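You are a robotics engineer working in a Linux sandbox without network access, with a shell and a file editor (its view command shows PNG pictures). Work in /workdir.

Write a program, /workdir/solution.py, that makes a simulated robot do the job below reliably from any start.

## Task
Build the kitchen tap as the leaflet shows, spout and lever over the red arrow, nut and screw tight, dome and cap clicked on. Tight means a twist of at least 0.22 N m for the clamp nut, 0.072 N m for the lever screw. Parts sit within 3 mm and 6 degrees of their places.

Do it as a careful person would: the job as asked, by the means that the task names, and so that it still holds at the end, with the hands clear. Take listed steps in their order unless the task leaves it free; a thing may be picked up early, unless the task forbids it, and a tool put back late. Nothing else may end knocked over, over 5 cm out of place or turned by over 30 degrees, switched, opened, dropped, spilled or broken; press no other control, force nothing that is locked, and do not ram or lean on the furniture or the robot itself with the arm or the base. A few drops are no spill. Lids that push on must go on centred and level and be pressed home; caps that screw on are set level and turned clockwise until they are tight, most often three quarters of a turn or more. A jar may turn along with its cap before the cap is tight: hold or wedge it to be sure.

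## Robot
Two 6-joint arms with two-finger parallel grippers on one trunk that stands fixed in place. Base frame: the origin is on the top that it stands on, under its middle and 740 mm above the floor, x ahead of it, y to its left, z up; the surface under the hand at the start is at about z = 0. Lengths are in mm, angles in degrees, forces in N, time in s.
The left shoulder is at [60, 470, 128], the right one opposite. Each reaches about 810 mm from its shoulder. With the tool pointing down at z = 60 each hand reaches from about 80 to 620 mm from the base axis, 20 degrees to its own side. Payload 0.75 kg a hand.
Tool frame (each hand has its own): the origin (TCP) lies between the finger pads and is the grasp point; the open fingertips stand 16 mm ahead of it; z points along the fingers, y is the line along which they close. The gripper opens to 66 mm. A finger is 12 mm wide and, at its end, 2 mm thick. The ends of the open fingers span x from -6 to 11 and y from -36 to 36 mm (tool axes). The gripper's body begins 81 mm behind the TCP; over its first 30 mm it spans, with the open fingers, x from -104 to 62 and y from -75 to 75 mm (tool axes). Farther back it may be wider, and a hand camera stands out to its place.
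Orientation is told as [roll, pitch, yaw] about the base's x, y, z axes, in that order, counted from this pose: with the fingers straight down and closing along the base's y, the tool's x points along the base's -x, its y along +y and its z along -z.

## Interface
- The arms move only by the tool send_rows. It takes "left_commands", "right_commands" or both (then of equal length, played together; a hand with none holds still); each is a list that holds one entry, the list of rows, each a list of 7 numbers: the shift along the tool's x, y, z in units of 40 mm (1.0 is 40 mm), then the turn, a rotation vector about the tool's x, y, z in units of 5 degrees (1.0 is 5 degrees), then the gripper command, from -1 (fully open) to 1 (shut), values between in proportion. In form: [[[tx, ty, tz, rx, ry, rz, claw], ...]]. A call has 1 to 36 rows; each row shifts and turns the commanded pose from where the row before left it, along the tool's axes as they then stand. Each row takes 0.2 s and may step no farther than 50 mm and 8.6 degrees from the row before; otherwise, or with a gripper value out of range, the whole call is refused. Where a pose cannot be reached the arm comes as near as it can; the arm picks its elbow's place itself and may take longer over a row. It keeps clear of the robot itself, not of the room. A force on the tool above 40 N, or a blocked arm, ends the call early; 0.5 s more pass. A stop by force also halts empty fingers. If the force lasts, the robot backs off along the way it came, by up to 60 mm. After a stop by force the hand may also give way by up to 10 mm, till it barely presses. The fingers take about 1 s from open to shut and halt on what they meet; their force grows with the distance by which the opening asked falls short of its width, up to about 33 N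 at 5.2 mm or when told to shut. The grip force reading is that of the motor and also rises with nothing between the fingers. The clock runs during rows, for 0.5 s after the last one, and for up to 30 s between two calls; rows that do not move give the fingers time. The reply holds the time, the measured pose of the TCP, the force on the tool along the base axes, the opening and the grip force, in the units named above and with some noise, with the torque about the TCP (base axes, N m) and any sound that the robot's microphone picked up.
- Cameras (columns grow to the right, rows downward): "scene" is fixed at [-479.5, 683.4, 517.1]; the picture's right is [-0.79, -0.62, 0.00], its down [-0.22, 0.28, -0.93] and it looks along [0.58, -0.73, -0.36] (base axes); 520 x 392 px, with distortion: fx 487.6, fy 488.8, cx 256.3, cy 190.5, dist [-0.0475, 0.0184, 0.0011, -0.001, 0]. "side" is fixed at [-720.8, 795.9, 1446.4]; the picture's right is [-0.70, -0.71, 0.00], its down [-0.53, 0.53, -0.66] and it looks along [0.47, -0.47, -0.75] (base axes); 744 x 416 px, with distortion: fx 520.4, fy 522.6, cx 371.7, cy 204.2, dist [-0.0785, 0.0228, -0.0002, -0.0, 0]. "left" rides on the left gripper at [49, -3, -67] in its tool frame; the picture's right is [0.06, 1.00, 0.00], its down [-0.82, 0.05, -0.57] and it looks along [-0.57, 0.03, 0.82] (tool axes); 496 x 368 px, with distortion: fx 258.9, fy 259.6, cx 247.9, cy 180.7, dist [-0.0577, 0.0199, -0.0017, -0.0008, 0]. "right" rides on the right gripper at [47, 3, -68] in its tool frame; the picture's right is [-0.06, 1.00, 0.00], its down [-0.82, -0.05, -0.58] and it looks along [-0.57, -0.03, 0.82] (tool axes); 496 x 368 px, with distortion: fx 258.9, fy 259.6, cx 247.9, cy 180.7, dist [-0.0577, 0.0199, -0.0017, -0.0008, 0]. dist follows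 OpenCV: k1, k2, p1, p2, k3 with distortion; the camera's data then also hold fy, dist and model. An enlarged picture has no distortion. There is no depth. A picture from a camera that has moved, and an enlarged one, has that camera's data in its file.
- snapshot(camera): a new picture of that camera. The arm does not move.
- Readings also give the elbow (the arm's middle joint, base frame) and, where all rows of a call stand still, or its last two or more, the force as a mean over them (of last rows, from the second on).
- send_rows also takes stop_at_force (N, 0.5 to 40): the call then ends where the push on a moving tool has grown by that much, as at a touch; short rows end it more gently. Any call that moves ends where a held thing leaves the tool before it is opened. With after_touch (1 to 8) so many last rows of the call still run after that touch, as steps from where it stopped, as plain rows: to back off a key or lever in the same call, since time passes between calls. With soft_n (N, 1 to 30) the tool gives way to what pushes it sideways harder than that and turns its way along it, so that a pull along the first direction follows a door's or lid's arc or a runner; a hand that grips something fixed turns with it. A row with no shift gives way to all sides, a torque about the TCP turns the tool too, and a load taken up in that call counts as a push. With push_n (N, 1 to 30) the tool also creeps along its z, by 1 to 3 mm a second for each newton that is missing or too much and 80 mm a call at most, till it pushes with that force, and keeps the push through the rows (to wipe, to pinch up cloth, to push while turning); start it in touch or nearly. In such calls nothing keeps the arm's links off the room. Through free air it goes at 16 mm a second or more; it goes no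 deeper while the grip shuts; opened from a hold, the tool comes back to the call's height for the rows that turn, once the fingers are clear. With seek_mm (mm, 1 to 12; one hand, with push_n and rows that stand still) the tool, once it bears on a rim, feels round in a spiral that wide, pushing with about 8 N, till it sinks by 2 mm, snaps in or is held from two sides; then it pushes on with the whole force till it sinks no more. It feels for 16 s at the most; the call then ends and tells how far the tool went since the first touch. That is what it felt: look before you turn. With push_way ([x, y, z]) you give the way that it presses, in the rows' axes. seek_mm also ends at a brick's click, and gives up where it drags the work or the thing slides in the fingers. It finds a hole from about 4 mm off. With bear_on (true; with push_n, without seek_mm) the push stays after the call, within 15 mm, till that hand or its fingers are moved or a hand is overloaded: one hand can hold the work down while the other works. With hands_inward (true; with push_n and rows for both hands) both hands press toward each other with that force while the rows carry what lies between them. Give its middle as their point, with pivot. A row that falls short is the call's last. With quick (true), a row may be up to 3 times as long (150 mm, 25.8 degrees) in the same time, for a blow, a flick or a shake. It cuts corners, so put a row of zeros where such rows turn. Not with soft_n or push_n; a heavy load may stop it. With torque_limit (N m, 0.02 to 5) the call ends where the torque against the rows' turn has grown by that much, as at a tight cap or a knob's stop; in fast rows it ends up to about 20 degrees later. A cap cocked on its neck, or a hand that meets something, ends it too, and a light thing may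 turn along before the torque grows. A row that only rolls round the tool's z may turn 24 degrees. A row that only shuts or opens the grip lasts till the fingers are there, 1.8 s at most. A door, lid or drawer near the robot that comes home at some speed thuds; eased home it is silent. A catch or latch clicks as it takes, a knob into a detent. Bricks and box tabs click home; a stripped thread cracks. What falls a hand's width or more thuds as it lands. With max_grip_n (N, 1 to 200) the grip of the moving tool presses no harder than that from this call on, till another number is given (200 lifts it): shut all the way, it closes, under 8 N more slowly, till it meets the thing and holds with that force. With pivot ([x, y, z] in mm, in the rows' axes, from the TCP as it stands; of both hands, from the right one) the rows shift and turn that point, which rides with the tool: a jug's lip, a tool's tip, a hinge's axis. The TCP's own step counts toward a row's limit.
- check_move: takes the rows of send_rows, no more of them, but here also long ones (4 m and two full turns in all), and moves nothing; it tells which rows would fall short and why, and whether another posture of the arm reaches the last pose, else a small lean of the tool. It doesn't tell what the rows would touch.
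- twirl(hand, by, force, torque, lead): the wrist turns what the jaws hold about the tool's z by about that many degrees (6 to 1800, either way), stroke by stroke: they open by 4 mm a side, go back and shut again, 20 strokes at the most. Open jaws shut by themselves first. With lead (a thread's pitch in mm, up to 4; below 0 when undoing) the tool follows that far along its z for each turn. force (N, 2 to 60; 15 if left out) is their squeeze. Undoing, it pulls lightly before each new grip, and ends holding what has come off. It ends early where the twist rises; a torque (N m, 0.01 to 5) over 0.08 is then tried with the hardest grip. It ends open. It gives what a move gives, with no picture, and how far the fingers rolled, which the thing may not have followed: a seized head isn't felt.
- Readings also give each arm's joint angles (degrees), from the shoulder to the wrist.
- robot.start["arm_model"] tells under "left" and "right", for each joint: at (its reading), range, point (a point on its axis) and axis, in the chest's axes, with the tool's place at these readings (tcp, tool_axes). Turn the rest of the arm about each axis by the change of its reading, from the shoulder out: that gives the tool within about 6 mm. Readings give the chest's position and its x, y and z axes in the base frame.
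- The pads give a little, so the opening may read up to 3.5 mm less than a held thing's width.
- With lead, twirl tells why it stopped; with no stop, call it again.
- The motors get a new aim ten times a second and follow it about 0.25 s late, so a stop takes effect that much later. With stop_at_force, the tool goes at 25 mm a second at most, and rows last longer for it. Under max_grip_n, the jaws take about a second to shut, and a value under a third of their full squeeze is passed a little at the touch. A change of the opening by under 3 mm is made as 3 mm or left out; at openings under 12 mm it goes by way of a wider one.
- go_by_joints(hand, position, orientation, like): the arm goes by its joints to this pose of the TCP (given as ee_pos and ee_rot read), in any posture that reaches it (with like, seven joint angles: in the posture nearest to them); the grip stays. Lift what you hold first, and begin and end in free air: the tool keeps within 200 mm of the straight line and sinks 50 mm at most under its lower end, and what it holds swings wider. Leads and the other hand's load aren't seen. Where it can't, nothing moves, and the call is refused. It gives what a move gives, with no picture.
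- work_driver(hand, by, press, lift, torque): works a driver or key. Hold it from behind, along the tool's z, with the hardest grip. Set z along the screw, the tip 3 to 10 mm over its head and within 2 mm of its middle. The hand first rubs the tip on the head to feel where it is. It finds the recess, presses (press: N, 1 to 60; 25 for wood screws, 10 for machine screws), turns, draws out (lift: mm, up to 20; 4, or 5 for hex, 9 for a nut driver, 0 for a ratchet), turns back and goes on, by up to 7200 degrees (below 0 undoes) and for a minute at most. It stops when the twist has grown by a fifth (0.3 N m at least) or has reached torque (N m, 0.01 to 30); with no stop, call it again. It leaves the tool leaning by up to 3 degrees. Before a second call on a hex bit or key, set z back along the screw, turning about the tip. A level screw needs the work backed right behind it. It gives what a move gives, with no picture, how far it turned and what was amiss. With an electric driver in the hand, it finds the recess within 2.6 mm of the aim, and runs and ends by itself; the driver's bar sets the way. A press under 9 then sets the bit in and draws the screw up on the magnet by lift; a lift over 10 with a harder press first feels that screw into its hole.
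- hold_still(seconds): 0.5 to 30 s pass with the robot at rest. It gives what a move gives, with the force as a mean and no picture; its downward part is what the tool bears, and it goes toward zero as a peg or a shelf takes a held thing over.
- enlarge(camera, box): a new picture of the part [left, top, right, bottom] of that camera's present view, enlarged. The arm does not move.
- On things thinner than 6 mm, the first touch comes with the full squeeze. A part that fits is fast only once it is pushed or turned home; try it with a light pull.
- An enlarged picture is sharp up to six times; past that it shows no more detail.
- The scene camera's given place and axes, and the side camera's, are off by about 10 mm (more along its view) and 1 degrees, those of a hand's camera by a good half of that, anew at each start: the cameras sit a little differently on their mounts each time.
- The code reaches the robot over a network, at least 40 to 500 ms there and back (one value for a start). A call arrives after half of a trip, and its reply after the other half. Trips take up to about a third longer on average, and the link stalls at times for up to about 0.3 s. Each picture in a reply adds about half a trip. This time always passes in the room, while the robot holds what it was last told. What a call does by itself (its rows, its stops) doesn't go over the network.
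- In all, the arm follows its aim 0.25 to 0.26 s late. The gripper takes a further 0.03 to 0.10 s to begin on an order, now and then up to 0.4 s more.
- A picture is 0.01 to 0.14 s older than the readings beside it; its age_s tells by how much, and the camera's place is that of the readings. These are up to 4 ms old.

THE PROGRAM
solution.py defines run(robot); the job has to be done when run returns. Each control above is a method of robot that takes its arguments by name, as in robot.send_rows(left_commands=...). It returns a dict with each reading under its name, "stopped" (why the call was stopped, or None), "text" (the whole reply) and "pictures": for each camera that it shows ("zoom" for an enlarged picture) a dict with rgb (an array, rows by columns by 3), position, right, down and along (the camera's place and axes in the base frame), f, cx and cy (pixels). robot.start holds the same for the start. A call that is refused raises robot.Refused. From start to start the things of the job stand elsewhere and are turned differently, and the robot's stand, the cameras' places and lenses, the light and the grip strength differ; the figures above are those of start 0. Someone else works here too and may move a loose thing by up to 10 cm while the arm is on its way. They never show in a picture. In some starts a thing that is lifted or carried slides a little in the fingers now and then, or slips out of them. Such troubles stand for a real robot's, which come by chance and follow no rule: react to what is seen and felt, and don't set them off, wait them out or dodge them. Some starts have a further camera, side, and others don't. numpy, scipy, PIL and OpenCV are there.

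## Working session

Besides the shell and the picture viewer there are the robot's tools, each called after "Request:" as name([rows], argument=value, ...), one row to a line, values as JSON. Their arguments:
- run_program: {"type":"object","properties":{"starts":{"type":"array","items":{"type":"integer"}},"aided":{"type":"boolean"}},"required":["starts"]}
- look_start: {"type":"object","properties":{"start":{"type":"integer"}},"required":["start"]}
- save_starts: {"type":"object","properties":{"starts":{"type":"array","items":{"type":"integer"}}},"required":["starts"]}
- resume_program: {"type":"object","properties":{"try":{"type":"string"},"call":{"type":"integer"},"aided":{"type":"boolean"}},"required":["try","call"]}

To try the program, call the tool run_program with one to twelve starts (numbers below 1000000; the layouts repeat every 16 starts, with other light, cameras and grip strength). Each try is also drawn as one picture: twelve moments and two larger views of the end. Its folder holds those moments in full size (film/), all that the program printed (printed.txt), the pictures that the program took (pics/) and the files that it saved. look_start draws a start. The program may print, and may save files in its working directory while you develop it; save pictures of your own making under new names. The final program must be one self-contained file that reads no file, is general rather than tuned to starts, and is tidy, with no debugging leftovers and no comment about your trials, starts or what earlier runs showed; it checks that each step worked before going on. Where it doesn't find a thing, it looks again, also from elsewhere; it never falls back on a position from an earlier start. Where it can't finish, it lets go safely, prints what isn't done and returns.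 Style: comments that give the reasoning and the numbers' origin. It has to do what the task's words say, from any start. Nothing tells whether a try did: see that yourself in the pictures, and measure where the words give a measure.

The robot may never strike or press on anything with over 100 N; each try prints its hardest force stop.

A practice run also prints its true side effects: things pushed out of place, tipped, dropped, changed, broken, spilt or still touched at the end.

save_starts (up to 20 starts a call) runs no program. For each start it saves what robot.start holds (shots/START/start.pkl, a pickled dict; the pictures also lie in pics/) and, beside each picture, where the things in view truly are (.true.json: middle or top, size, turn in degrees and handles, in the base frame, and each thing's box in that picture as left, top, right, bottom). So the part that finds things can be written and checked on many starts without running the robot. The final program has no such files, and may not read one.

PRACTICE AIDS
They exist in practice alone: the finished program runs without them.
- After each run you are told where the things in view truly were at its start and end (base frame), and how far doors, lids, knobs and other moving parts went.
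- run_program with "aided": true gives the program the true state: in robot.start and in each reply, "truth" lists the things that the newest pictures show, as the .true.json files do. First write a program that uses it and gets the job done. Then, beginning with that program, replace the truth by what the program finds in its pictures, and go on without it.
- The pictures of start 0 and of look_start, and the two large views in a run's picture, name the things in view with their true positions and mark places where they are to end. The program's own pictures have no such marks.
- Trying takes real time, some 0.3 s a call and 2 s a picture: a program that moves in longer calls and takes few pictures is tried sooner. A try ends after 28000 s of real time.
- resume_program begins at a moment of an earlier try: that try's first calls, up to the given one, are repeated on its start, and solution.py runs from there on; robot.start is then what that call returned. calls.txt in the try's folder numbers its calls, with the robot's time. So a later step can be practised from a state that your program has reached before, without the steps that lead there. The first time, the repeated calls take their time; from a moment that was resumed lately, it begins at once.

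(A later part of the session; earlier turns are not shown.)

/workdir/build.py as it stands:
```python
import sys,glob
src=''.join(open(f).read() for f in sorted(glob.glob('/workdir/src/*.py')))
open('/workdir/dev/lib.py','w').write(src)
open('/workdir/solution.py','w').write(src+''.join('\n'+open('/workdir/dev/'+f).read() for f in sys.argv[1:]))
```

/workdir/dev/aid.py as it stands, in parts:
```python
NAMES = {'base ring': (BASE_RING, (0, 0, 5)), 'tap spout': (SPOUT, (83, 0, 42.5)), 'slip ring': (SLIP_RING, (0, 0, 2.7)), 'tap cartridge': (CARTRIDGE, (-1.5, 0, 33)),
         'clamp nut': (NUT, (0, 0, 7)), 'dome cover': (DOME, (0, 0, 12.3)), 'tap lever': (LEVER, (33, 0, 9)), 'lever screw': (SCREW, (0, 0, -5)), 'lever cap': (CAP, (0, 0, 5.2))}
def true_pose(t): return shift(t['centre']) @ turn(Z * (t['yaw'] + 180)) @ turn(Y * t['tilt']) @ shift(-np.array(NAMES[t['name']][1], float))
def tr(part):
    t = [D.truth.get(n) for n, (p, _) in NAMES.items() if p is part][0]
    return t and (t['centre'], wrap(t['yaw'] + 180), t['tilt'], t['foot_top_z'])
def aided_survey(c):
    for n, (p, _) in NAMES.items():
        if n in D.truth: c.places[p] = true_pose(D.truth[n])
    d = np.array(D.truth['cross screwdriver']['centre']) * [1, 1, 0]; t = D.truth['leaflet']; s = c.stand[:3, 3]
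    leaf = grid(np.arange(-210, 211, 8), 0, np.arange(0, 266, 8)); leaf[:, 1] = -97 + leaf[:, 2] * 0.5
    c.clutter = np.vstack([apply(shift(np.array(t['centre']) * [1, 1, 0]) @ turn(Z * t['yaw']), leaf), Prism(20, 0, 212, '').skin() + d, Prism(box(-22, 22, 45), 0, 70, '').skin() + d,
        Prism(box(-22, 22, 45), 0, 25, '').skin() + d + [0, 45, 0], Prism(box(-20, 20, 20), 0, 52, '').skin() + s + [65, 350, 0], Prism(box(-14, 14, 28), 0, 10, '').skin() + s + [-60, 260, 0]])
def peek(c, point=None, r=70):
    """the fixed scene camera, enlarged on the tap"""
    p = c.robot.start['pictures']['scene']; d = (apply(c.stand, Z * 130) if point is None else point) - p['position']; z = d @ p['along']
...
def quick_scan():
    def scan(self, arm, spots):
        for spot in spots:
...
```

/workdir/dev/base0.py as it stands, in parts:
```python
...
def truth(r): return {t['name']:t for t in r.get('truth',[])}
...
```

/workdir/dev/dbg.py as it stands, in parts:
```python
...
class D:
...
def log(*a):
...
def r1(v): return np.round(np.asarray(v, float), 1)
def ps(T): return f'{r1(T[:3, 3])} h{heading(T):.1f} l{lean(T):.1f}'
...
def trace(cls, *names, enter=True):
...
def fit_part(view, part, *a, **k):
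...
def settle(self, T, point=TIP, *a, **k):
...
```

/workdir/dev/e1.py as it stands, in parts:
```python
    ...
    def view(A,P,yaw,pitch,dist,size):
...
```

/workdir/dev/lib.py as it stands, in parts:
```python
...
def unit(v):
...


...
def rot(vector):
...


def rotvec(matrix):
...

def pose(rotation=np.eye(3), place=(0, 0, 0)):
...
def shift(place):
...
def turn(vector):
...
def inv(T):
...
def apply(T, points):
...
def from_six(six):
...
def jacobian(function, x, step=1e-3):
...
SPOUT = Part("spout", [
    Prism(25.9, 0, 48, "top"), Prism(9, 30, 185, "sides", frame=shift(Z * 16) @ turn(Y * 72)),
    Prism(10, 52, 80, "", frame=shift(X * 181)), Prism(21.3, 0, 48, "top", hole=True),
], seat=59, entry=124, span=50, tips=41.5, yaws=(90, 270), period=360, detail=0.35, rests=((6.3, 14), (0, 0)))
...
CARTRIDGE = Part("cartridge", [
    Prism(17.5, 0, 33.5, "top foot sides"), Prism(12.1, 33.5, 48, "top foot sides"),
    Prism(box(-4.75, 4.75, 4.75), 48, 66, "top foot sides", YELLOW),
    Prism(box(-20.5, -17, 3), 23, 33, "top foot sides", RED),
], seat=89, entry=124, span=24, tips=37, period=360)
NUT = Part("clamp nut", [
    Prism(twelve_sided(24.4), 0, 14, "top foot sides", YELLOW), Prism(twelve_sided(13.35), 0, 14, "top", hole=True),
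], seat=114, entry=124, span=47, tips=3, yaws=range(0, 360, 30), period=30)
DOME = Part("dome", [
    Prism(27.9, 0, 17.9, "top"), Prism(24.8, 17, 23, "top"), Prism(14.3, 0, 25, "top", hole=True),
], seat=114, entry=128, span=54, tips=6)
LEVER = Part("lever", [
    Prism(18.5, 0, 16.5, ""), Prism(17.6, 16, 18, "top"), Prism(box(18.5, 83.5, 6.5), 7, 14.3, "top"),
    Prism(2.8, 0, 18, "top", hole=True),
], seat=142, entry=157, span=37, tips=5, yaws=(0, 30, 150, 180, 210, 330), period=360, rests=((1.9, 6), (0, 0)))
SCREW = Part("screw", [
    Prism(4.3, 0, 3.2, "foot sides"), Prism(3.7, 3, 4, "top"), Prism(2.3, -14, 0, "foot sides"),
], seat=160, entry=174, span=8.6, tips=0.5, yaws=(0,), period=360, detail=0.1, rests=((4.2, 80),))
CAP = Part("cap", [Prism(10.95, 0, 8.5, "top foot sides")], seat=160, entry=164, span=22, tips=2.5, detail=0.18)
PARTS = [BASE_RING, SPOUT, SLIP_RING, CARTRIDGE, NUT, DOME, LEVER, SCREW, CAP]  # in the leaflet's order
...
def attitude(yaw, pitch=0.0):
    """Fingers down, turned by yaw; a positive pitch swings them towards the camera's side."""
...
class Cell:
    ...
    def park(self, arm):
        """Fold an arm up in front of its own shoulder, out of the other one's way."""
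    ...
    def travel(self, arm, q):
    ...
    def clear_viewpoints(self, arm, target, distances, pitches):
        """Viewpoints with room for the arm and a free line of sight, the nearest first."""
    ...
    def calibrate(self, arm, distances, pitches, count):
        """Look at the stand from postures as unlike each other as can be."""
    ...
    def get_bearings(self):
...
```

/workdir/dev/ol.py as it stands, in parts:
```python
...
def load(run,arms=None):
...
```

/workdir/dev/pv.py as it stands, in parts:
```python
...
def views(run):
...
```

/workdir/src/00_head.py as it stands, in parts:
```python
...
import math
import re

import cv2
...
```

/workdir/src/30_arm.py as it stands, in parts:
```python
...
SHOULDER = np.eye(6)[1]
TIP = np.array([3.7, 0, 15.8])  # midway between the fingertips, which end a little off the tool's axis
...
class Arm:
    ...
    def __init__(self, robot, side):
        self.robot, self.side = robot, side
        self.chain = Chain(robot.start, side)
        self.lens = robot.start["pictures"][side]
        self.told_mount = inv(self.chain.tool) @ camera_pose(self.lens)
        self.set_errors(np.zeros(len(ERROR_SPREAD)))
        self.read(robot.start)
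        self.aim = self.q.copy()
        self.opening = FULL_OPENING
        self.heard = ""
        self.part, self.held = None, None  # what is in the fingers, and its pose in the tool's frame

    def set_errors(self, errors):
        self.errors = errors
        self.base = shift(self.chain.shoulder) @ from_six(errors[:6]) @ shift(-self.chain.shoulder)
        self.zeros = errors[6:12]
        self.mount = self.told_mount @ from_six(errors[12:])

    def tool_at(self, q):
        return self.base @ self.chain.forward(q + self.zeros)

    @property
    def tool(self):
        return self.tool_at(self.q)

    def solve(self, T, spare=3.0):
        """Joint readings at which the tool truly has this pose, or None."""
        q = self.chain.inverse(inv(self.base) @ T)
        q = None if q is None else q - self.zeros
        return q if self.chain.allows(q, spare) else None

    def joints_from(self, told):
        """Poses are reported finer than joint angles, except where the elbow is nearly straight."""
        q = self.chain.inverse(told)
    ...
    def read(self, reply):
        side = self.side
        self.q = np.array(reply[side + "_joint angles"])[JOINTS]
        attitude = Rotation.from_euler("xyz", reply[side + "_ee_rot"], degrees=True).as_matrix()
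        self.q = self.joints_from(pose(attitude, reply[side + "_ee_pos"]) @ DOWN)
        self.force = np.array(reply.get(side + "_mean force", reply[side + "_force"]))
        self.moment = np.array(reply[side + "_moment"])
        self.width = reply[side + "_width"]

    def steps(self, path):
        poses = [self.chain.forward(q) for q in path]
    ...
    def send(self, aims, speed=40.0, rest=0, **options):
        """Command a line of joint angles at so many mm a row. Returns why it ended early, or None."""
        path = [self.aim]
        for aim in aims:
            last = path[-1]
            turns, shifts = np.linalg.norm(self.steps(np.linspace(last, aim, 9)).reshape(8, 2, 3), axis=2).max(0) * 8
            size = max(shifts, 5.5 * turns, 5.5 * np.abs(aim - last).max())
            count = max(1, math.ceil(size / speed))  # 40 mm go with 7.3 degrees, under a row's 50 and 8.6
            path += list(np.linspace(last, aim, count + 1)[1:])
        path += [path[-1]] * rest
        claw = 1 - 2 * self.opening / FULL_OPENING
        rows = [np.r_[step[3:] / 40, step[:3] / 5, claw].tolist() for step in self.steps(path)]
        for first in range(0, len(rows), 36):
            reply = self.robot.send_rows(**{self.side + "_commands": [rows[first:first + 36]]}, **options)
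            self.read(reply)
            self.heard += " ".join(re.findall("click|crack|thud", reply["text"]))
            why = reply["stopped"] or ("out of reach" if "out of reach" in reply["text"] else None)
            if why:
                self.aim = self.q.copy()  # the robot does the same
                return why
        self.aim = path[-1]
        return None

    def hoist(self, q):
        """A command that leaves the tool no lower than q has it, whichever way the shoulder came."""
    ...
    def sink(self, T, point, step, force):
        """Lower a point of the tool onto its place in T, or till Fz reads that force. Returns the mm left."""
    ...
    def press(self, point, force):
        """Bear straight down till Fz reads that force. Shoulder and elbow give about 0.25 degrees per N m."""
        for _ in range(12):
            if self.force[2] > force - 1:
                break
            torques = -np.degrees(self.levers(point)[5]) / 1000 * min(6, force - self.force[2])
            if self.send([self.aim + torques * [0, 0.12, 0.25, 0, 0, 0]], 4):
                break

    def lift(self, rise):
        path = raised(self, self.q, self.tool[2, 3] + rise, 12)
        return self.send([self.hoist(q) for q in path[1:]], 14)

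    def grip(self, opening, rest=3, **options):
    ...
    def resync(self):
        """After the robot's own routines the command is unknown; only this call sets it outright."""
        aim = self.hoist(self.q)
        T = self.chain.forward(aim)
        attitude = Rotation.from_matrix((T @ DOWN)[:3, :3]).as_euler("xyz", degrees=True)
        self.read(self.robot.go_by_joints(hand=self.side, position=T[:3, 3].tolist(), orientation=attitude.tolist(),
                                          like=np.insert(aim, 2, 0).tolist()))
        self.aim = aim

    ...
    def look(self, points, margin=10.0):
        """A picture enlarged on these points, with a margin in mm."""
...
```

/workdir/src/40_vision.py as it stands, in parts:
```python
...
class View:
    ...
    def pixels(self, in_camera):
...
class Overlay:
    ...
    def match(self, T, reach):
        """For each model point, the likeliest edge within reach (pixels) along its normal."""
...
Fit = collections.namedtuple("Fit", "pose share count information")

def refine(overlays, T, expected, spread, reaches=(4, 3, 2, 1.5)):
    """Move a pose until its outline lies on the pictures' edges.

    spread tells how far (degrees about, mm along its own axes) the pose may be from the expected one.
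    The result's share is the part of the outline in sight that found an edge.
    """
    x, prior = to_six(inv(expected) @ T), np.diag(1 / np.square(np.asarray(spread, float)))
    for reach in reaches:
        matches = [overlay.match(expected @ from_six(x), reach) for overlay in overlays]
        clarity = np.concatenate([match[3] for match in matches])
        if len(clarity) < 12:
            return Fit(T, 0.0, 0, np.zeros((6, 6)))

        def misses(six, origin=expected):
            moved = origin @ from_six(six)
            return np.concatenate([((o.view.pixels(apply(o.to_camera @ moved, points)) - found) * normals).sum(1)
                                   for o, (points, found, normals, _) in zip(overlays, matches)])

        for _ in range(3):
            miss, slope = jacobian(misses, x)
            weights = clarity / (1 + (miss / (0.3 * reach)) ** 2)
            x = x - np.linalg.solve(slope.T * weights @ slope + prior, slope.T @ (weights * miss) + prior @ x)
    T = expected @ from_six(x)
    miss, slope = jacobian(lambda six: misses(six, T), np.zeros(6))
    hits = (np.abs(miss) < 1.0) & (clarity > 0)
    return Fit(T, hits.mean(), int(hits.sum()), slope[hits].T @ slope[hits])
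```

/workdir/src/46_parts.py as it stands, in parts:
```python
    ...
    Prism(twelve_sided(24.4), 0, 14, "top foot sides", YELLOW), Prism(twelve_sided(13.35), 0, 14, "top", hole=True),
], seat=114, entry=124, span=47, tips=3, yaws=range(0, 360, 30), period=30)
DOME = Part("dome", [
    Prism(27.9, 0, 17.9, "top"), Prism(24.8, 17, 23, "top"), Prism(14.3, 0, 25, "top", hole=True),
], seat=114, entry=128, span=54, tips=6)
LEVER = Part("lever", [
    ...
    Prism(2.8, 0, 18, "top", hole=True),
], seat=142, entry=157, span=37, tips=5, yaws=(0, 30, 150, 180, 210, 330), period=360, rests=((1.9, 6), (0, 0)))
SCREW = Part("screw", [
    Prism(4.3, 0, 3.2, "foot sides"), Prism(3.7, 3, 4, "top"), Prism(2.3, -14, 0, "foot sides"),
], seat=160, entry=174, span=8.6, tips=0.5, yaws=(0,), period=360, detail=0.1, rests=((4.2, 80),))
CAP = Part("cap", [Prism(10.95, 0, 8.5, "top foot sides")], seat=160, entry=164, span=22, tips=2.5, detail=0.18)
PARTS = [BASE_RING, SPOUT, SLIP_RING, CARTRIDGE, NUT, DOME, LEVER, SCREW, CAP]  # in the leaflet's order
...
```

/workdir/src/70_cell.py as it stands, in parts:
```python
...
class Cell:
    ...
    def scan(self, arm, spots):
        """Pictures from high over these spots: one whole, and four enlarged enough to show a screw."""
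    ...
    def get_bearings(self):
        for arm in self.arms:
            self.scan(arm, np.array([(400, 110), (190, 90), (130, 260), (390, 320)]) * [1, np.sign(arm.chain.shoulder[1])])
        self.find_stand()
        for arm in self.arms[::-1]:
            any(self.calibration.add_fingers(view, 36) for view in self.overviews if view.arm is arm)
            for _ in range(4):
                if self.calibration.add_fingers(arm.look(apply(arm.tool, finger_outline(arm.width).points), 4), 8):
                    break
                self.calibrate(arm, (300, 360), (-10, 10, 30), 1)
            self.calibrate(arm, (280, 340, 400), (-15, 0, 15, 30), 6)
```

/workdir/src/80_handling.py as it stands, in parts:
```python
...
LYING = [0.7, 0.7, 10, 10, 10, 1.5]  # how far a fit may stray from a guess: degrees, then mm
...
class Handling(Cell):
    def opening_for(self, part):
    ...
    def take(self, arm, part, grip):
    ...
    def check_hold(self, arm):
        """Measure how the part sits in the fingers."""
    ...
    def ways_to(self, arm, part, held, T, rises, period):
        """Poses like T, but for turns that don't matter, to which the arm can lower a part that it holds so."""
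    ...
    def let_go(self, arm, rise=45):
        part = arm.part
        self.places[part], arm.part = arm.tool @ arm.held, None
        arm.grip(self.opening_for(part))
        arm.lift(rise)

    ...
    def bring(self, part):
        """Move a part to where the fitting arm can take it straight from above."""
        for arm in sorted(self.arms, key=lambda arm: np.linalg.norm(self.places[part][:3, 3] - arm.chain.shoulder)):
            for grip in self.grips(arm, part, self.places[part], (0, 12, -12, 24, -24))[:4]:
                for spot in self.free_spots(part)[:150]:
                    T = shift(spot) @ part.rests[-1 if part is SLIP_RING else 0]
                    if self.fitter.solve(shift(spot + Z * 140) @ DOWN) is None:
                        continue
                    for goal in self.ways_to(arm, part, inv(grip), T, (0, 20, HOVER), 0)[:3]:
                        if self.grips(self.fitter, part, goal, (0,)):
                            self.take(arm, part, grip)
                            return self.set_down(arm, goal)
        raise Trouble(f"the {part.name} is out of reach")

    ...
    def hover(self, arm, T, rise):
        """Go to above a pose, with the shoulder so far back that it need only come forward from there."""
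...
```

View /workdir/v/a.png

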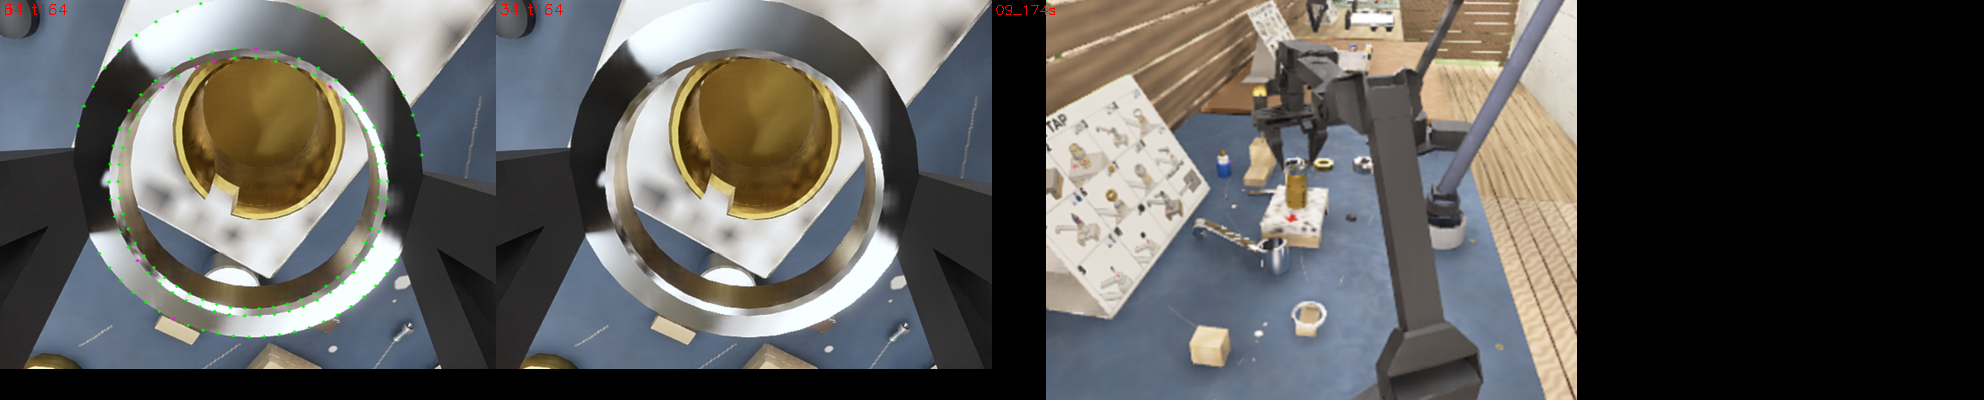

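```bash
cd /workdir && python3 - <<'EOF'
s=open('src/40_vision.py').read()
a=s.index('def refine(')
s=s[:a]+'''def refine(overlays, T, expected, spread, reaches=(4, 3, 2, 1.5)):
    """Move a pose until its outline lies on the pictures' edges.

    spread tells how far (degrees about, mm along the bench's axes) it may be from the expected one.
    The result's share is the part of the outline in sight that found an edge.
    """
    def varied(six):
        return pose(rot(six[:3]) @ expected[:3, :3], expected[:3, 3] + six[3:])

    def misses(moved):
        return np.concatenate([((o.view.pixels(apply(o.to_camera @ moved, points)) - found) * normals).sum(1)
                               for o, (points, found, normals, _) in zip(overlays, matches)])

    x, prior = np.r_[rotvec(T @ inv(expected)), (T - expected)[:3, 3]], np.diag(1 / np.square(spread))
    for reach in reaches:
        matches = [overlay.match(varied(x), reach) for overlay in overlays]
        clarity = np.concatenate([match[3] for match in matches])
        if len(clarity) < 12:
            return Fit(T, 0.0, 0, np.zeros((6, 6)))
        for _ in range(3):
            miss, slope = jacobian(lambda six: misses(varied(six)), x)
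            weights = clarity / (1 + (miss / (0.3 * reach)) ** 2)
            x = x - np.linalg.solve(slope.T * weights @ slope + prior, slope.T @ (weights * miss) + prior @ x)
    T = varied(x)
    miss, slope = jacobian(lambda six: misses(T @ from_six(six)), np.zeros(6))
    hits = (np.abs(miss) < 1.0) & (clarity > 0)
    return Fit(T, hits.mean(), int(hits.sum()), slope[hits].T @ slope[hits])
'''
open('src/40_vision.py','w').write(s)

s=open('src/30_arm.py').read()
s=s.replace('''            self.heard += " ".join(re.findall("click|crack|thud", reply["text"]))
''','')
s=s.replace('''        self.width = reply[side + "_width"]
''','''        self.width = reply[side + "_width"]
        self.heard += reply.get("heard", "")
''')
s=s.replace('''        self.heard = ""
''','').replace('''        self.read(robot.start)
''','''        self.heard = ""
        self.read(robot.start)
''')
s=s.replace('''            if self.force[2] > force - 1:
''','''            if self.force[2] > force - 1 or self.clicked:
''').replace('''    def solve(self, T''','''    @property
    def clicked(self):
        return "snap" in self.heard or "click" in self.heard

    def solve(self, T''')
s=s.replace("aim = self.hoist(self.q)","aim = self.q - 0.6 * SHOULDER")
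s=s.replace('''    def lift(''','''    def relax(self):
        """Stop pushing; otherwise the hand would plunge as the fingers open."""
        self.send([self.q - 0.6 * SHOULDER], 6)

    def lift(''')
open('src/30_arm.py','w').write(s)
s=open('src/00_head.py').read().replace('import re\n',''); open('src/00_head.py','w').write(s)
s=open('src/46_parts.py').read()
s=s.replace("seat=89","seat=91").replace("seat=114, entry=124","seat=115, entry=124").replace("seat=114, entry=128","seat=111.5, entry=129").replace("seat=142","seat=144")
s=s.replace("seat=160, entry=174, span=8.6, tips=0.5, yaws=(0,), period=360","seat=162, entry=176, span=8.6, tips=-4.3, yaws=(0,)").replace("seat=160, entry=164","seat=162, entry=166")
s=s.replace("span=54, tips=6","span=54, tips=8")
open('src/46_parts.py','w').write(s)
s=open('src/70_cell.py').read()
s=s.replace('''        for arm in self.arms:
            self.scan(arm, np.array([(400''','''        for arm in self.arms:
            arm.resync()
        for arm in self.arms:
            self.scan(arm, np.array([(400''')
open('src/70_cell.py','w').write(s)
s=open('src/80_handling.py').read()
s=s.replace('''        arm.grip(self.opening_for(part))
''','''        arm.relax()
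        arm.grip(self.opening_for(part))
''')
open('src/80_handling.py','w').write(s)
s=open('dev/aid.py').read()
s=s.replace("def tr(part)","""def refresh(c):
    c.robot.snapshot(camera='scene'); D.views.append(dict(side='scene', clock=D.clock))
    for n, (p, _) in NAMES.items():
        if p not in c.fitted and n in D.truth: c.places[p] = true_pose(D.truth[n])
def tr(part)""")
open('dev/aid.py','w').write(s)
EOF
python3 - <<'EOF'
import json,glob
for s in (0,3,12,5):
    for f in glob.glob(f'/workdir/shots/{s}/pics/*true.json'):
        d=json.load(open(f)); d=d if isinstance(d,list) else d.get('things',d)
        t=[t for t in d if t['name']=='lever screw']
        if t: print(t[0]); break
EOF
```

```text
{'name': 'lever screw', 'centre': [152.0, 98.0, 4.0], 'size': [9.0, 9.0, 18.0], 'yaw': -6.0, 'tilt': 79, 'foot_top_z': [-3.0, 10.0]}
{'name': 'lever screw', 'centre': [459.0, -76.0, 3.0], 'size': [9.0, 9.0, 18.0], 'yaw': -22.0, 'tilt': 80, 'foot_top_z': [-4.0, 11.0]}
{'name': 'lever screw', 'centre': [195.0, -7.0, 3.0], 'size': [9.0, 9.0, 18.0], 'yaw': 70.0, 'tilt': 80, 'foot_top_z': [-4.0, 11.0]}
```

```bash
cd /workdir && cat > dev/x2.py <<'EOF'
quick_scan(); trace(Arm, 'press')
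def inspect(c, part):
    T = c.places[part]; mid = part.corners.mean(0); at = apply(T, mid)
    arm = min(c.arms, key=lambda a: np.linalg.norm(at - a.chain.shoulder))
    c.travel(arm, next(c.clear_viewpoints(arm, at, (170,), (24, 12, 36))))
    gs = []
    for yaw in range(0, 360, 12):
        g = turn(Z * yaw) @ part.rests[0]; gs.append(shift((at - apply(g, mid)) * [1, 1, 0]) @ g)
    c.places[part] = fit_part(arm.look([at], 22), part, gs, 8, LYING, part.detail).pose
def fetch(c, part, home, rise):
    arm = c.fitter
    for k in range(6):
        try:
            refresh(c)
            if part is SCREW: inspect(c, part)
            grips = [g for g in c.grips(arm, part, c.places[part], {SPOUT: (0, 10, -10), SCREW: (-42, -50, -58)}.get(part, (0,)))[:8] if c.ways_to(arm, part, inv(g), home, (0, rise), part.period)]
            if grips: return c.take(arm, part, grips[0])
            c.bring(part)
        except Trouble as e:
            log('RETRY', e)
            for a in c.arms:
                a.part = None; a.grip(66); a.lift(60)
def result(c, part, goal):
    arm = c.fitter
    c.travel(arm, next(c.clear_viewpoints(arm, goal[:3, 3], (200 if part is not SPOUT else 280,), (-25,))))
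    v = arm.look(apply(goal, part.corners), 15); f = fit_part(v, part, [goal], 12, [3, 3, 10, 1, 1, 10], part.detail); log('RESULT', part.name, ps(inv(c.stand) @ f.pose), tr(part), arm.heard)
def main(robot):
    c = Handling(robot); c.fitted = []; c.get_bearings(); aided_survey(c); arm = c.fitter = c.arms[0]
    c.calibrate(arm, (170, 200), (-30, -12, 6, 24), 6)
    log(ps(c.stand), [a.errors for a in c.arms])
    for part in PARTS:
        log('=====', part.name, tr(part)); arm.heard = ''
        home = c.stand @ shift(Z * part.seat); top = max(part.entry, 124 if CARTRIDGE not in c.fitted else 157); rise = top + 16 - part.seat
        fetch(c, part, home, rise)
        goal = c.ways_to(arm, part, arm.held, home, (0, rise - 8), part.period)[0]
        at = lambda z: shift(Z * (z - part.seat)) @ goal @ inv(arm.held)
        c.hover(arm, at(top - 10), 24); c.check_hold(arm); pt = apply(arm.held, Z * part.corners[:, 2].min()); dz = part.corners[:, 2].min()
        arm.settle(at(top + 3), pt); peek(c); idle = arm.force[2]
        if part is SCREW:
            arm.look([apply(c.stand, Z * 168)], 22)
            for d in (0, 0.9, -0.9, 1.8, -1.8):
                off = shift(unit((home[:3, 3] - (arm.tool @ arm.mount)[:3, 3]) * [1, 1, 0]) * d)
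                arm.settle(off @ at(top + 3), pt, 0.35)
                left = arm.sink(off @ at(part.seat + 5), pt, 1.2, idle + 3); peek(c, apply(c.stand, Z * 168), 30); arm.look([apply(c.stand, Z * 168)], 22); log('poke', d, left, tr(part), tr(LEVER), len(D.views) - 1)
                if left < 6.5: break
                arm.lift(12); c.check_hold(arm); pt = apply(arm.held, Z * -14)
            c.let_go(arm, 30); peek(c, apply(c.stand, Z * 168), 30); log('released', tr(part))
            grip = shift(Z * 0.8) @ attitude(0) @ shift(-TIP * Z); z = c.places[part][2, 3]
            T = c.ways_to(arm, part, inv(grip), shift(Z * (z - part.seat)) @ home, (0, 20), 0)[0] @ grip
            c.hover(arm, T, 20); arm.settle(shift(Z * 8) @ T, TIP * Z); arm.look([apply(c.stand, Z * 168)], 22); log(len(D.views) - 1, tr(part))
            T[2, 3] = tr(part)[0][2] + 5 + 0.3 + 15.8
            arm.sink(T, TIP * Z, 2, arm.force[2] + 4); arm.grip(0); peek(c, apply(c.stand, Z * 168), 30)
            for k in range(4):
                r = robot.twirl(hand='left', by=1080, force=15, torque=0.11, lead=0.8); arm.read(r); log('twirled', ps(arm.tool), arm.width, arm.q, arm.force); peek(c, apply(c.stand, Z * 168), 30); log(tr(part), tr(LEVER))
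                if r['stopped']: break
            arm.resync(); arm.lift(30)
        else:
            arm.sink(at(part.entry + 4), pt, 4, idle + 5)
            arm.sink(at(part.entry - 5), pt, 2, idle + 5)
            arm.sink(at(part.seat + 5), pt, 5, idle + (28 if part is CARTRIDGE else 7))
            arm.sink(at(part.seat - 2), pt, 2, idle + (28 if part is CARTRIDGE else 5))
            if part in (DOME, CAP): arm.press(pt, idle + 28)
            log('pressed', r1(apply(arm.tool, pt)), arm.force, ps(arm.tool)); peek(c)
            if part is NUT:
                for k in range(5):
                    r = robot.twirl(hand='left', by=1400, force=20, torque=0.35, lead=1.5); arm.read(r); log('twirled', ps(arm.tool), arm.width, arm.q, arm.force); peek(c); log(tr(part))
                    if r['stopped']: break
                arm.resync()
            c.let_go(arm, 55)
        c.fitted.append(part); result(c, part, goal)
    for a in c.arms: c.park(a)
EOF
python3 - <<'EOF'
s=open('/workdir/src/80_handling.py').read()
s=s.replace("self.places[part], (0, 12, -12, 24, -24))","self.places[part], np.array([0, 12, -12, 24, -24]) - 80 * (part is SCREW))")
open('/workdir/src/80_handling.py','w').write(s)
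EOF
python3 build.py dbg.py aid.py x2.py
```

```text
(no output)
```

Request:
run_program(starts=[28,16,19], aided=true)

```text
start 28: the program ran to its end; ended at 956 s after 497 calls; force stops 0; side effects: none; picture: runs/015_start28/film.png
truly, at the start (base frame, mm): base ring middle [155.0, 192.0, 5.0], turned 0.0 degrees; tap spout middle [340.0, 263.0, 43.0], turned -90.0 degrees; slip ring middle [215.0, 270.0, 15.0], turned -90.0 degrees; tap cartridge middle [426.0, 117.0, 33.0], turned 22.0 degrees; tap lever middle [397.0, -16.0, 7.0], turned 29.0 degrees; clamp nut middle [366.0, -356.0, 7.0], turned -152.0 degrees; dome cover middle [217.0, -118.0, 12.0], turned 3.0 degrees; lever screw middle [195.0, -7.0, 3.0], turned 70.0 degrees; lever cap middle [345.0, -255.0, 5.0], turned -147.0 degrees; cross screwdriver middle [409.0, -235.0, 106.0], turned 92.0 degrees; leaflet middle [597.0, 130.0, 133.0], turned -83.0 degrees
truly, at the end (base frame, mm): base ring middle [280.0, 10.0, 55.0], turned -60.0 degrees; tap spout middle [282.0, 94.0, 101.0], turned -92.0 degrees; slip ring middle [279.0, 11.0, 109.0], turned 81.0 degrees; tap cartridge middle [280.0, 8.0, 124.0], turned -90.0 degrees; tap lever middle [279.0, 43.0, 151.0], turned -90.0 degrees; clamp nut middle [280.0, 10.0, 125.0], turned -155.0 degrees; dome cover middle [280.0, 10.0, 127.0], turned 119.0 degrees; lever screw middle [195.0, -7.0, 3.0], turned 70.0 degrees; lever cap middle [345.0, -255.0, 5.0], turned -147.0 degrees; cross screwdriver middle [409.0, -235.0, 106.0], turned 92.0 degrees; leaflet middle [597.0, 130.0, 133.0], turned -83.0 degrees
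CRASH  1) > 4:
                       ^^^^^^^^^
AttributeError: 'NoneType' object has no attribute 'span'

start 16: the program ran to its end; ended at 890 s after 623 calls; force stops 4, the hardest at 44 N; side effects: none; picture: runs/015_start16/film.png
truly, at the start (base frame, mm): base ring middle [141.0, 1.0, 5.0], turned -170.0 degrees; tap spout middle [290.0, 313.0, 43.0], turned -90.0 degrees; slip ring middle [165.0, 322.0, 15.0], turned -89.0 degrees; tap cartridge middle [228.0, -172.0, 33.0], turned -131.0 degrees; tap lever middle [315.0, -24.0, 7.0], turned -67.0 degrees; clamp nut middle [339.0, 98.0, 7.0], turned 77.0 degrees; dome cover middle [39.0, -275.0, 12.0], turned 120.0 degrees; lever screw middle [152.0, 98.0, 4.0], turned -6.0 degrees; lever cap middle [241.0, -255.0, 5.0], turned 145.0 degrees; cross screwdriver middle [359.0, -185.0, 106.0], turned 92.0 degrees; leaflet middle [508.0, 69.0, 133.0], turned -84.0 degrees
truly, at the end (base frame, mm): base ring middle [230.0, 60.0, 55.0], turned 120.0 degrees; tap spout middle [229.0, 144.0, 101.0], turned -89.0 degrees; slip ring middle [230.0, 60.0, 109.0], turned -75.0 degrees; tap cartridge middle [231.0, 59.0, 125.0], turned -89.0 degrees; tap lever middle [231.0, 95.0, 150.0], turned -89.0 degrees; clamp nut middle [230.0, 60.0, 125.0], turned 165.0 degrees; dome cover middle [230.0, 60.0, 127.0], turned 165.0 degrees; lever screw middle [227.0, 79.0, 163.0], turned -166.0 degrees; lever cap middle [145.0, -1.0, 5.0], turned 28.0 degrees; cross screwdriver middle [359.0, -185.0, 106.0], turned 92.0 degrees
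CRASH e Trouble(f"the {arm.side} arm cannot get there")
<run_path>.Trouble: the left arm cannot get there

start 19: the program ran to its end; ended at 833 s after 560 calls; force stops 0; side effects: tap screw is still touched; picture: runs/015_start19/film.png
truly, at the start (base frame, mm): base ring middle [215.0, -122.0, 5.0], turned -74.0 degrees; tap spout middle [373.0, 119.0, 28.0], turned 158.0 degrees; slip ring middle [215.0, 270.0, 15.0], turned -90.0 degrees; tap cartridge middle [496.0, -186.0, 33.0], turned -130.0 degrees; tap lever middle [361.0, -100.0, 7.0], turned -176.0 degrees; clamp nut middle [261.0, -264.0, 7.0], turned -49.0 degrees; dome cover middle [159.0, -267.0, 12.0], turned 29.0 degrees; lever screw middle [459.0, -76.0, 3.0], turned -22.0 degrees; lever cap middle [173.0, -32.0, 5.0], turned -104.0 degrees; cross screwdriver middle [409.0, -235.0, 106.0], turned 92.0 degrees; leaflet middle [606.0, 102.0, 133.0], turned -91.0 degrees
truly, at the end (base frame, mm): base ring middle [280.0, 10.0, 55.0], turned -180.0 degrees; tap spout middle [280.0, 94.0, 101.0], turned -90.0 degrees; slip ring middle [280.0, 9.0, 109.0], turned -60.0 degrees; tap cartridge middle [279.0, 9.0, 125.0], turned -88.0 degrees; tap lever middle [262.0, 41.0, 136.0], turned -69.0 degrees; clamp nut middle [280.0, 10.0, 126.0], turned 46.0 degrees; dome cover middle [277.0, 14.0, 137.0], turned 28.0 degrees; lever screw middle [279.0, 10.0, 179.0], turned 141.0 degrees; lever cap middle [173.0, -32.0, 5.0], turned -104.0 degrees; cross screwdriver middle [409.0, -235.0, 106.0], turned 92.0 degrees; leaflet middle [606.0, 102.0, 133.0], turned -91.0 degrees
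CRASH the {part.name} sits askew in the fingers")
<run_path>.Trouble: the screw sits askew in the fingers
```

```bash
cd /workdir && for r in 16 19 28; do echo "--- $r"; awk '/===== clamp/{f=1} /===== dome/{f=0} f' runs/015_start$r/trace.txt | tail -22 | grep -v 'peek\|let_go\|sink\|press(\|take(\|  fit v' | cut -c1-200 | sed 's/  */ /g'; grep 'RETRY\|>>' runs/015_start$r/trace.txt | cut -c1-150| grep -v twirl; done
```

```text
--- 16
 410.0 . [ 0. -0. -2.2] [ 0. -0. -0.] got [-0. -0.5 -1.8] at [230.9 58.9 128.1] F [ 0. -1. 3.] M [0.14 0.09 0.04] w 48.1
 410.9 . [ 0. 0. -2.] [ 0. -0. -0.] got [-0.3 0.1 -2.5] at [230.6 59. 125.6] F [-0. -1. 3.] M [ 0.17 0.1 -0.01] w 48.1
 411.8 . [ 0. 0. -2.] [ 0. -0. 0.] got [-0. 0.7 -2.5] at [230.6 59.7 123.1] F [ 1. -2. 4.] M [0.13 0.11 0.04] w 48.1
 412.8 . [ 0. -0.2 -2. ] [-0. -0. 0.] got [ 0.2 -0.7 -1.8] at [230.8 59. 121.3] F [ 1. -1. 2.] M [0.15 0.11 0.01] w 48.1
 413.8 . [ 0. 0. -2.] [-0. -0. 0.] got [ 0. 0.2 -2.2] at [230.8 59.2 119.1] F [ 1. -3. 10.] M [ 0.27 0.12 -0.02] w 48.1
 413.8 pressed [230.8 59.2 119.1] [ 1.4 -3.1 9.8] [231. 58.9 137.9] h119.6 l179.4
 481.5 >> twirl fingers rolled: 243.0 | strokes: 4 | stopped: the grip shut on nothing
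 481.5 twirled [230.2 57.7 147.7] h19.4 l178.8 22.6 [ 67.68 18.45 80.33 -0.3 82.36 -87.32] [-0.01 -0.65 2.54]
 481.5 ([230.0, 60.0, 125.0], -16.0, 0, [118.0, 132.0])
 485.7 grip (61,) w 61.5 F [-0.3 1.1 0.7] tip [234. 59.4 131.8]
 489.2 RESULT clamp nut [ 0.1 -0.8 117.6] h119.1 l0.4 ([230.0, 60.0, 125.0], -16.0, 0, [118.0, 132.0]) 
 542.1  RETRY the dome is not where it was
 823.2    >> send_rows stopped in row 3 (right hand): the force on the tool passed its limit at 44 N (the readings are from after the stop); the comma
 827.5    >> send_rows stopped in row 3 (right hand): the force on the tool passed its limit at 40 N (the readings are from after the stop); the comma
 832.8    >> send_rows stopped in row 2 (right hand): the force on the tool passed its limit at 44 N (the readings are from after the stop); the comma
 837.1    >> send_rows stopped in row 3 (right hand): the force on the tool passed its limit at 40 N (the readings are from after the stop); the comma
 845.5  RETRY the cap is out of reach
 854.5  RETRY the cap is out of reach
 862.9  RETRY the cap is out of reach
 872.1  RETRY the cap is out of reach
 881.3  RETRY the cap is out of reach
--- 19
 487.9 . [ 0.1 0.3 -2. ] [-0.3 -0.2 0.1] got [-0. 0.5 -3.3] at [279.7 9.2 124.1] F [ 2. -3. 3.] M [ 0.16 0.03 -0.01] w 48.3
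 488.8 . [ 0.2 0. -2. ] [-0.3 -0.2 0.1] got [-0.2 0.1 -2. ] at [279.5 9.3 122.1] F [ 1. -4. 3.] M [ 0.17 0.01 -0.01] w 48.3
 489.6 . [ 0.3 0. -2. ] [-0.3 -0.2 0.1] got [ 0.7 0.1 -0.6] at [280.2 9.4 121.6] F [-2. 5. -1.] M [-0.06 0. 0.01] w 48.3
 490.5 . [ 0. 0. -2.] [-0.3 -0.1 -0.1] got [ 0.2 -0.2 -0.1] at [280.4 9.2 121.5] F [-0. -0. 3.] M [ 0.12 0.11 -0.02] w 48.3
 491.4 . [ 0. 0. -2.] [-0.3 -0.1 -0.1] got [-0. 0.3 -2.8] at [280.4 9.5 118.7] F [ 1. -2. 4.] M [ 0.1 0.05 -0.04] w 48.3
 492.2 . [ 0. 0. -2.] [-0.3 -0.1 -0.1] got [ 0. 0. -0.1] at [280.4 9.5 118.6] F [ 1. -3. 14.] M [ 0.28 -0.01 -0.03] w 48.3
 492.2 pressed [280.4 9.5 118.6] [ 1.2 -2.9 13.8] [280.1 9.3 138.4] h119.5 l177.2
 523.3 >> twirl stopped: the force on the tool changed by as much as was asked; the commanded pose is now the measured one | fingers rolled: 150.0 | strokes: 2
 523.3 twirled [282.3 7.4 183.7] h-58.6 l176.4 66.1 [ 62.93 36.43 43.3 2.98 104.28 -175.29] [-3.5 5.4 -4.5]
 523.3 ([280.0, 10.0, 126.0], -133.0, 0, [119.0, 133.0])
 527.7 grip (61,) w 61.2 F [ 0.7 -1.2 1. ] tip [282.9 4.8 167.7]
 533.0 RESULT clamp nut [ 0.2 -0.8 118.2] h-58.3 l0.3 ([280.0, 10.0, 126.0], -133.0, 0, [119.0, 133.0]) 
 757.0  RETRY the screw is not where it was
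--- 28
 452.9 . [-0.1 0. -2. ] [-0.2 -0.1 -0.1] got [-0.3 0.3 -1. ] at [278.9 8. 117.9] F [ 4. -3. 13.] M [0.21 0.1 0.01] w 48.2
 452.9 pressed [278.9 8. 117.9] [ 3.5 -3.4 13. ] [279.5 6.8 138.2] h119.7 l179.0
 514.6 >> twirl fingers rolled: 183.0 | strokes: 5
 514.6 twirled [278.2 6.6 133.8] h-59.4 l177.7 66.0 [ 64.15 34.14 57.39 0.76 90.45 -175.39] [ 1.07 -0.98 -1.71]
 514.6 ([280.0, 10.0, 126.0], 163.0, 0, [119.0, 133.0])
 575.8 >> twirl fingers rolled: 33.0 | strokes: 3
 575.8 twirled [277.9 6.7 121.8] h-59.3 l178.1 66.0 [ 64.37 34.09 59.77 0.25 87.96 -175.18] [-0.83 2.6 -0.33]
 575.8 ([280.0, 10.0, 125.0], 134.0, 0, [118.0, 132.0])
 658.5 >> twirl fingers rolled: 246.0 | strokes: 4 | stopped: the grip shut on nothing
 658.5 twirled [279.7 7.5 126. ] h30.7 l177.6 48.2 [ 63.84 34.24 58.73 1.01 89.09 -85.75] [-0.74 0.91 0.92]
 658.5 ([280.0, 10.0, 125.0], 25.0, 0, [118.0, 132.0])
 663.3 grip (61,) w 60.9 F [ 1.6 -2.3 2.4] tip [282.7 10.1 110. ]
 667.3 RESULT clamp nut [ 0.1 -0.6 117.8] h-80.5 l0.3 ([280.0, 10.0, 125.0], 25.0, 0, [118.0, 132.0]) 
 877.6  RETRY the screw is out of reach
 890.1  RETRY the screw is out of reach
 902.1  RETRY the screw is out of reach
 913.9  RETRY the screw is out of reach
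 925.2  RETRY the screw is out of reach
 936.8  RETRY the screw is out of reach
```

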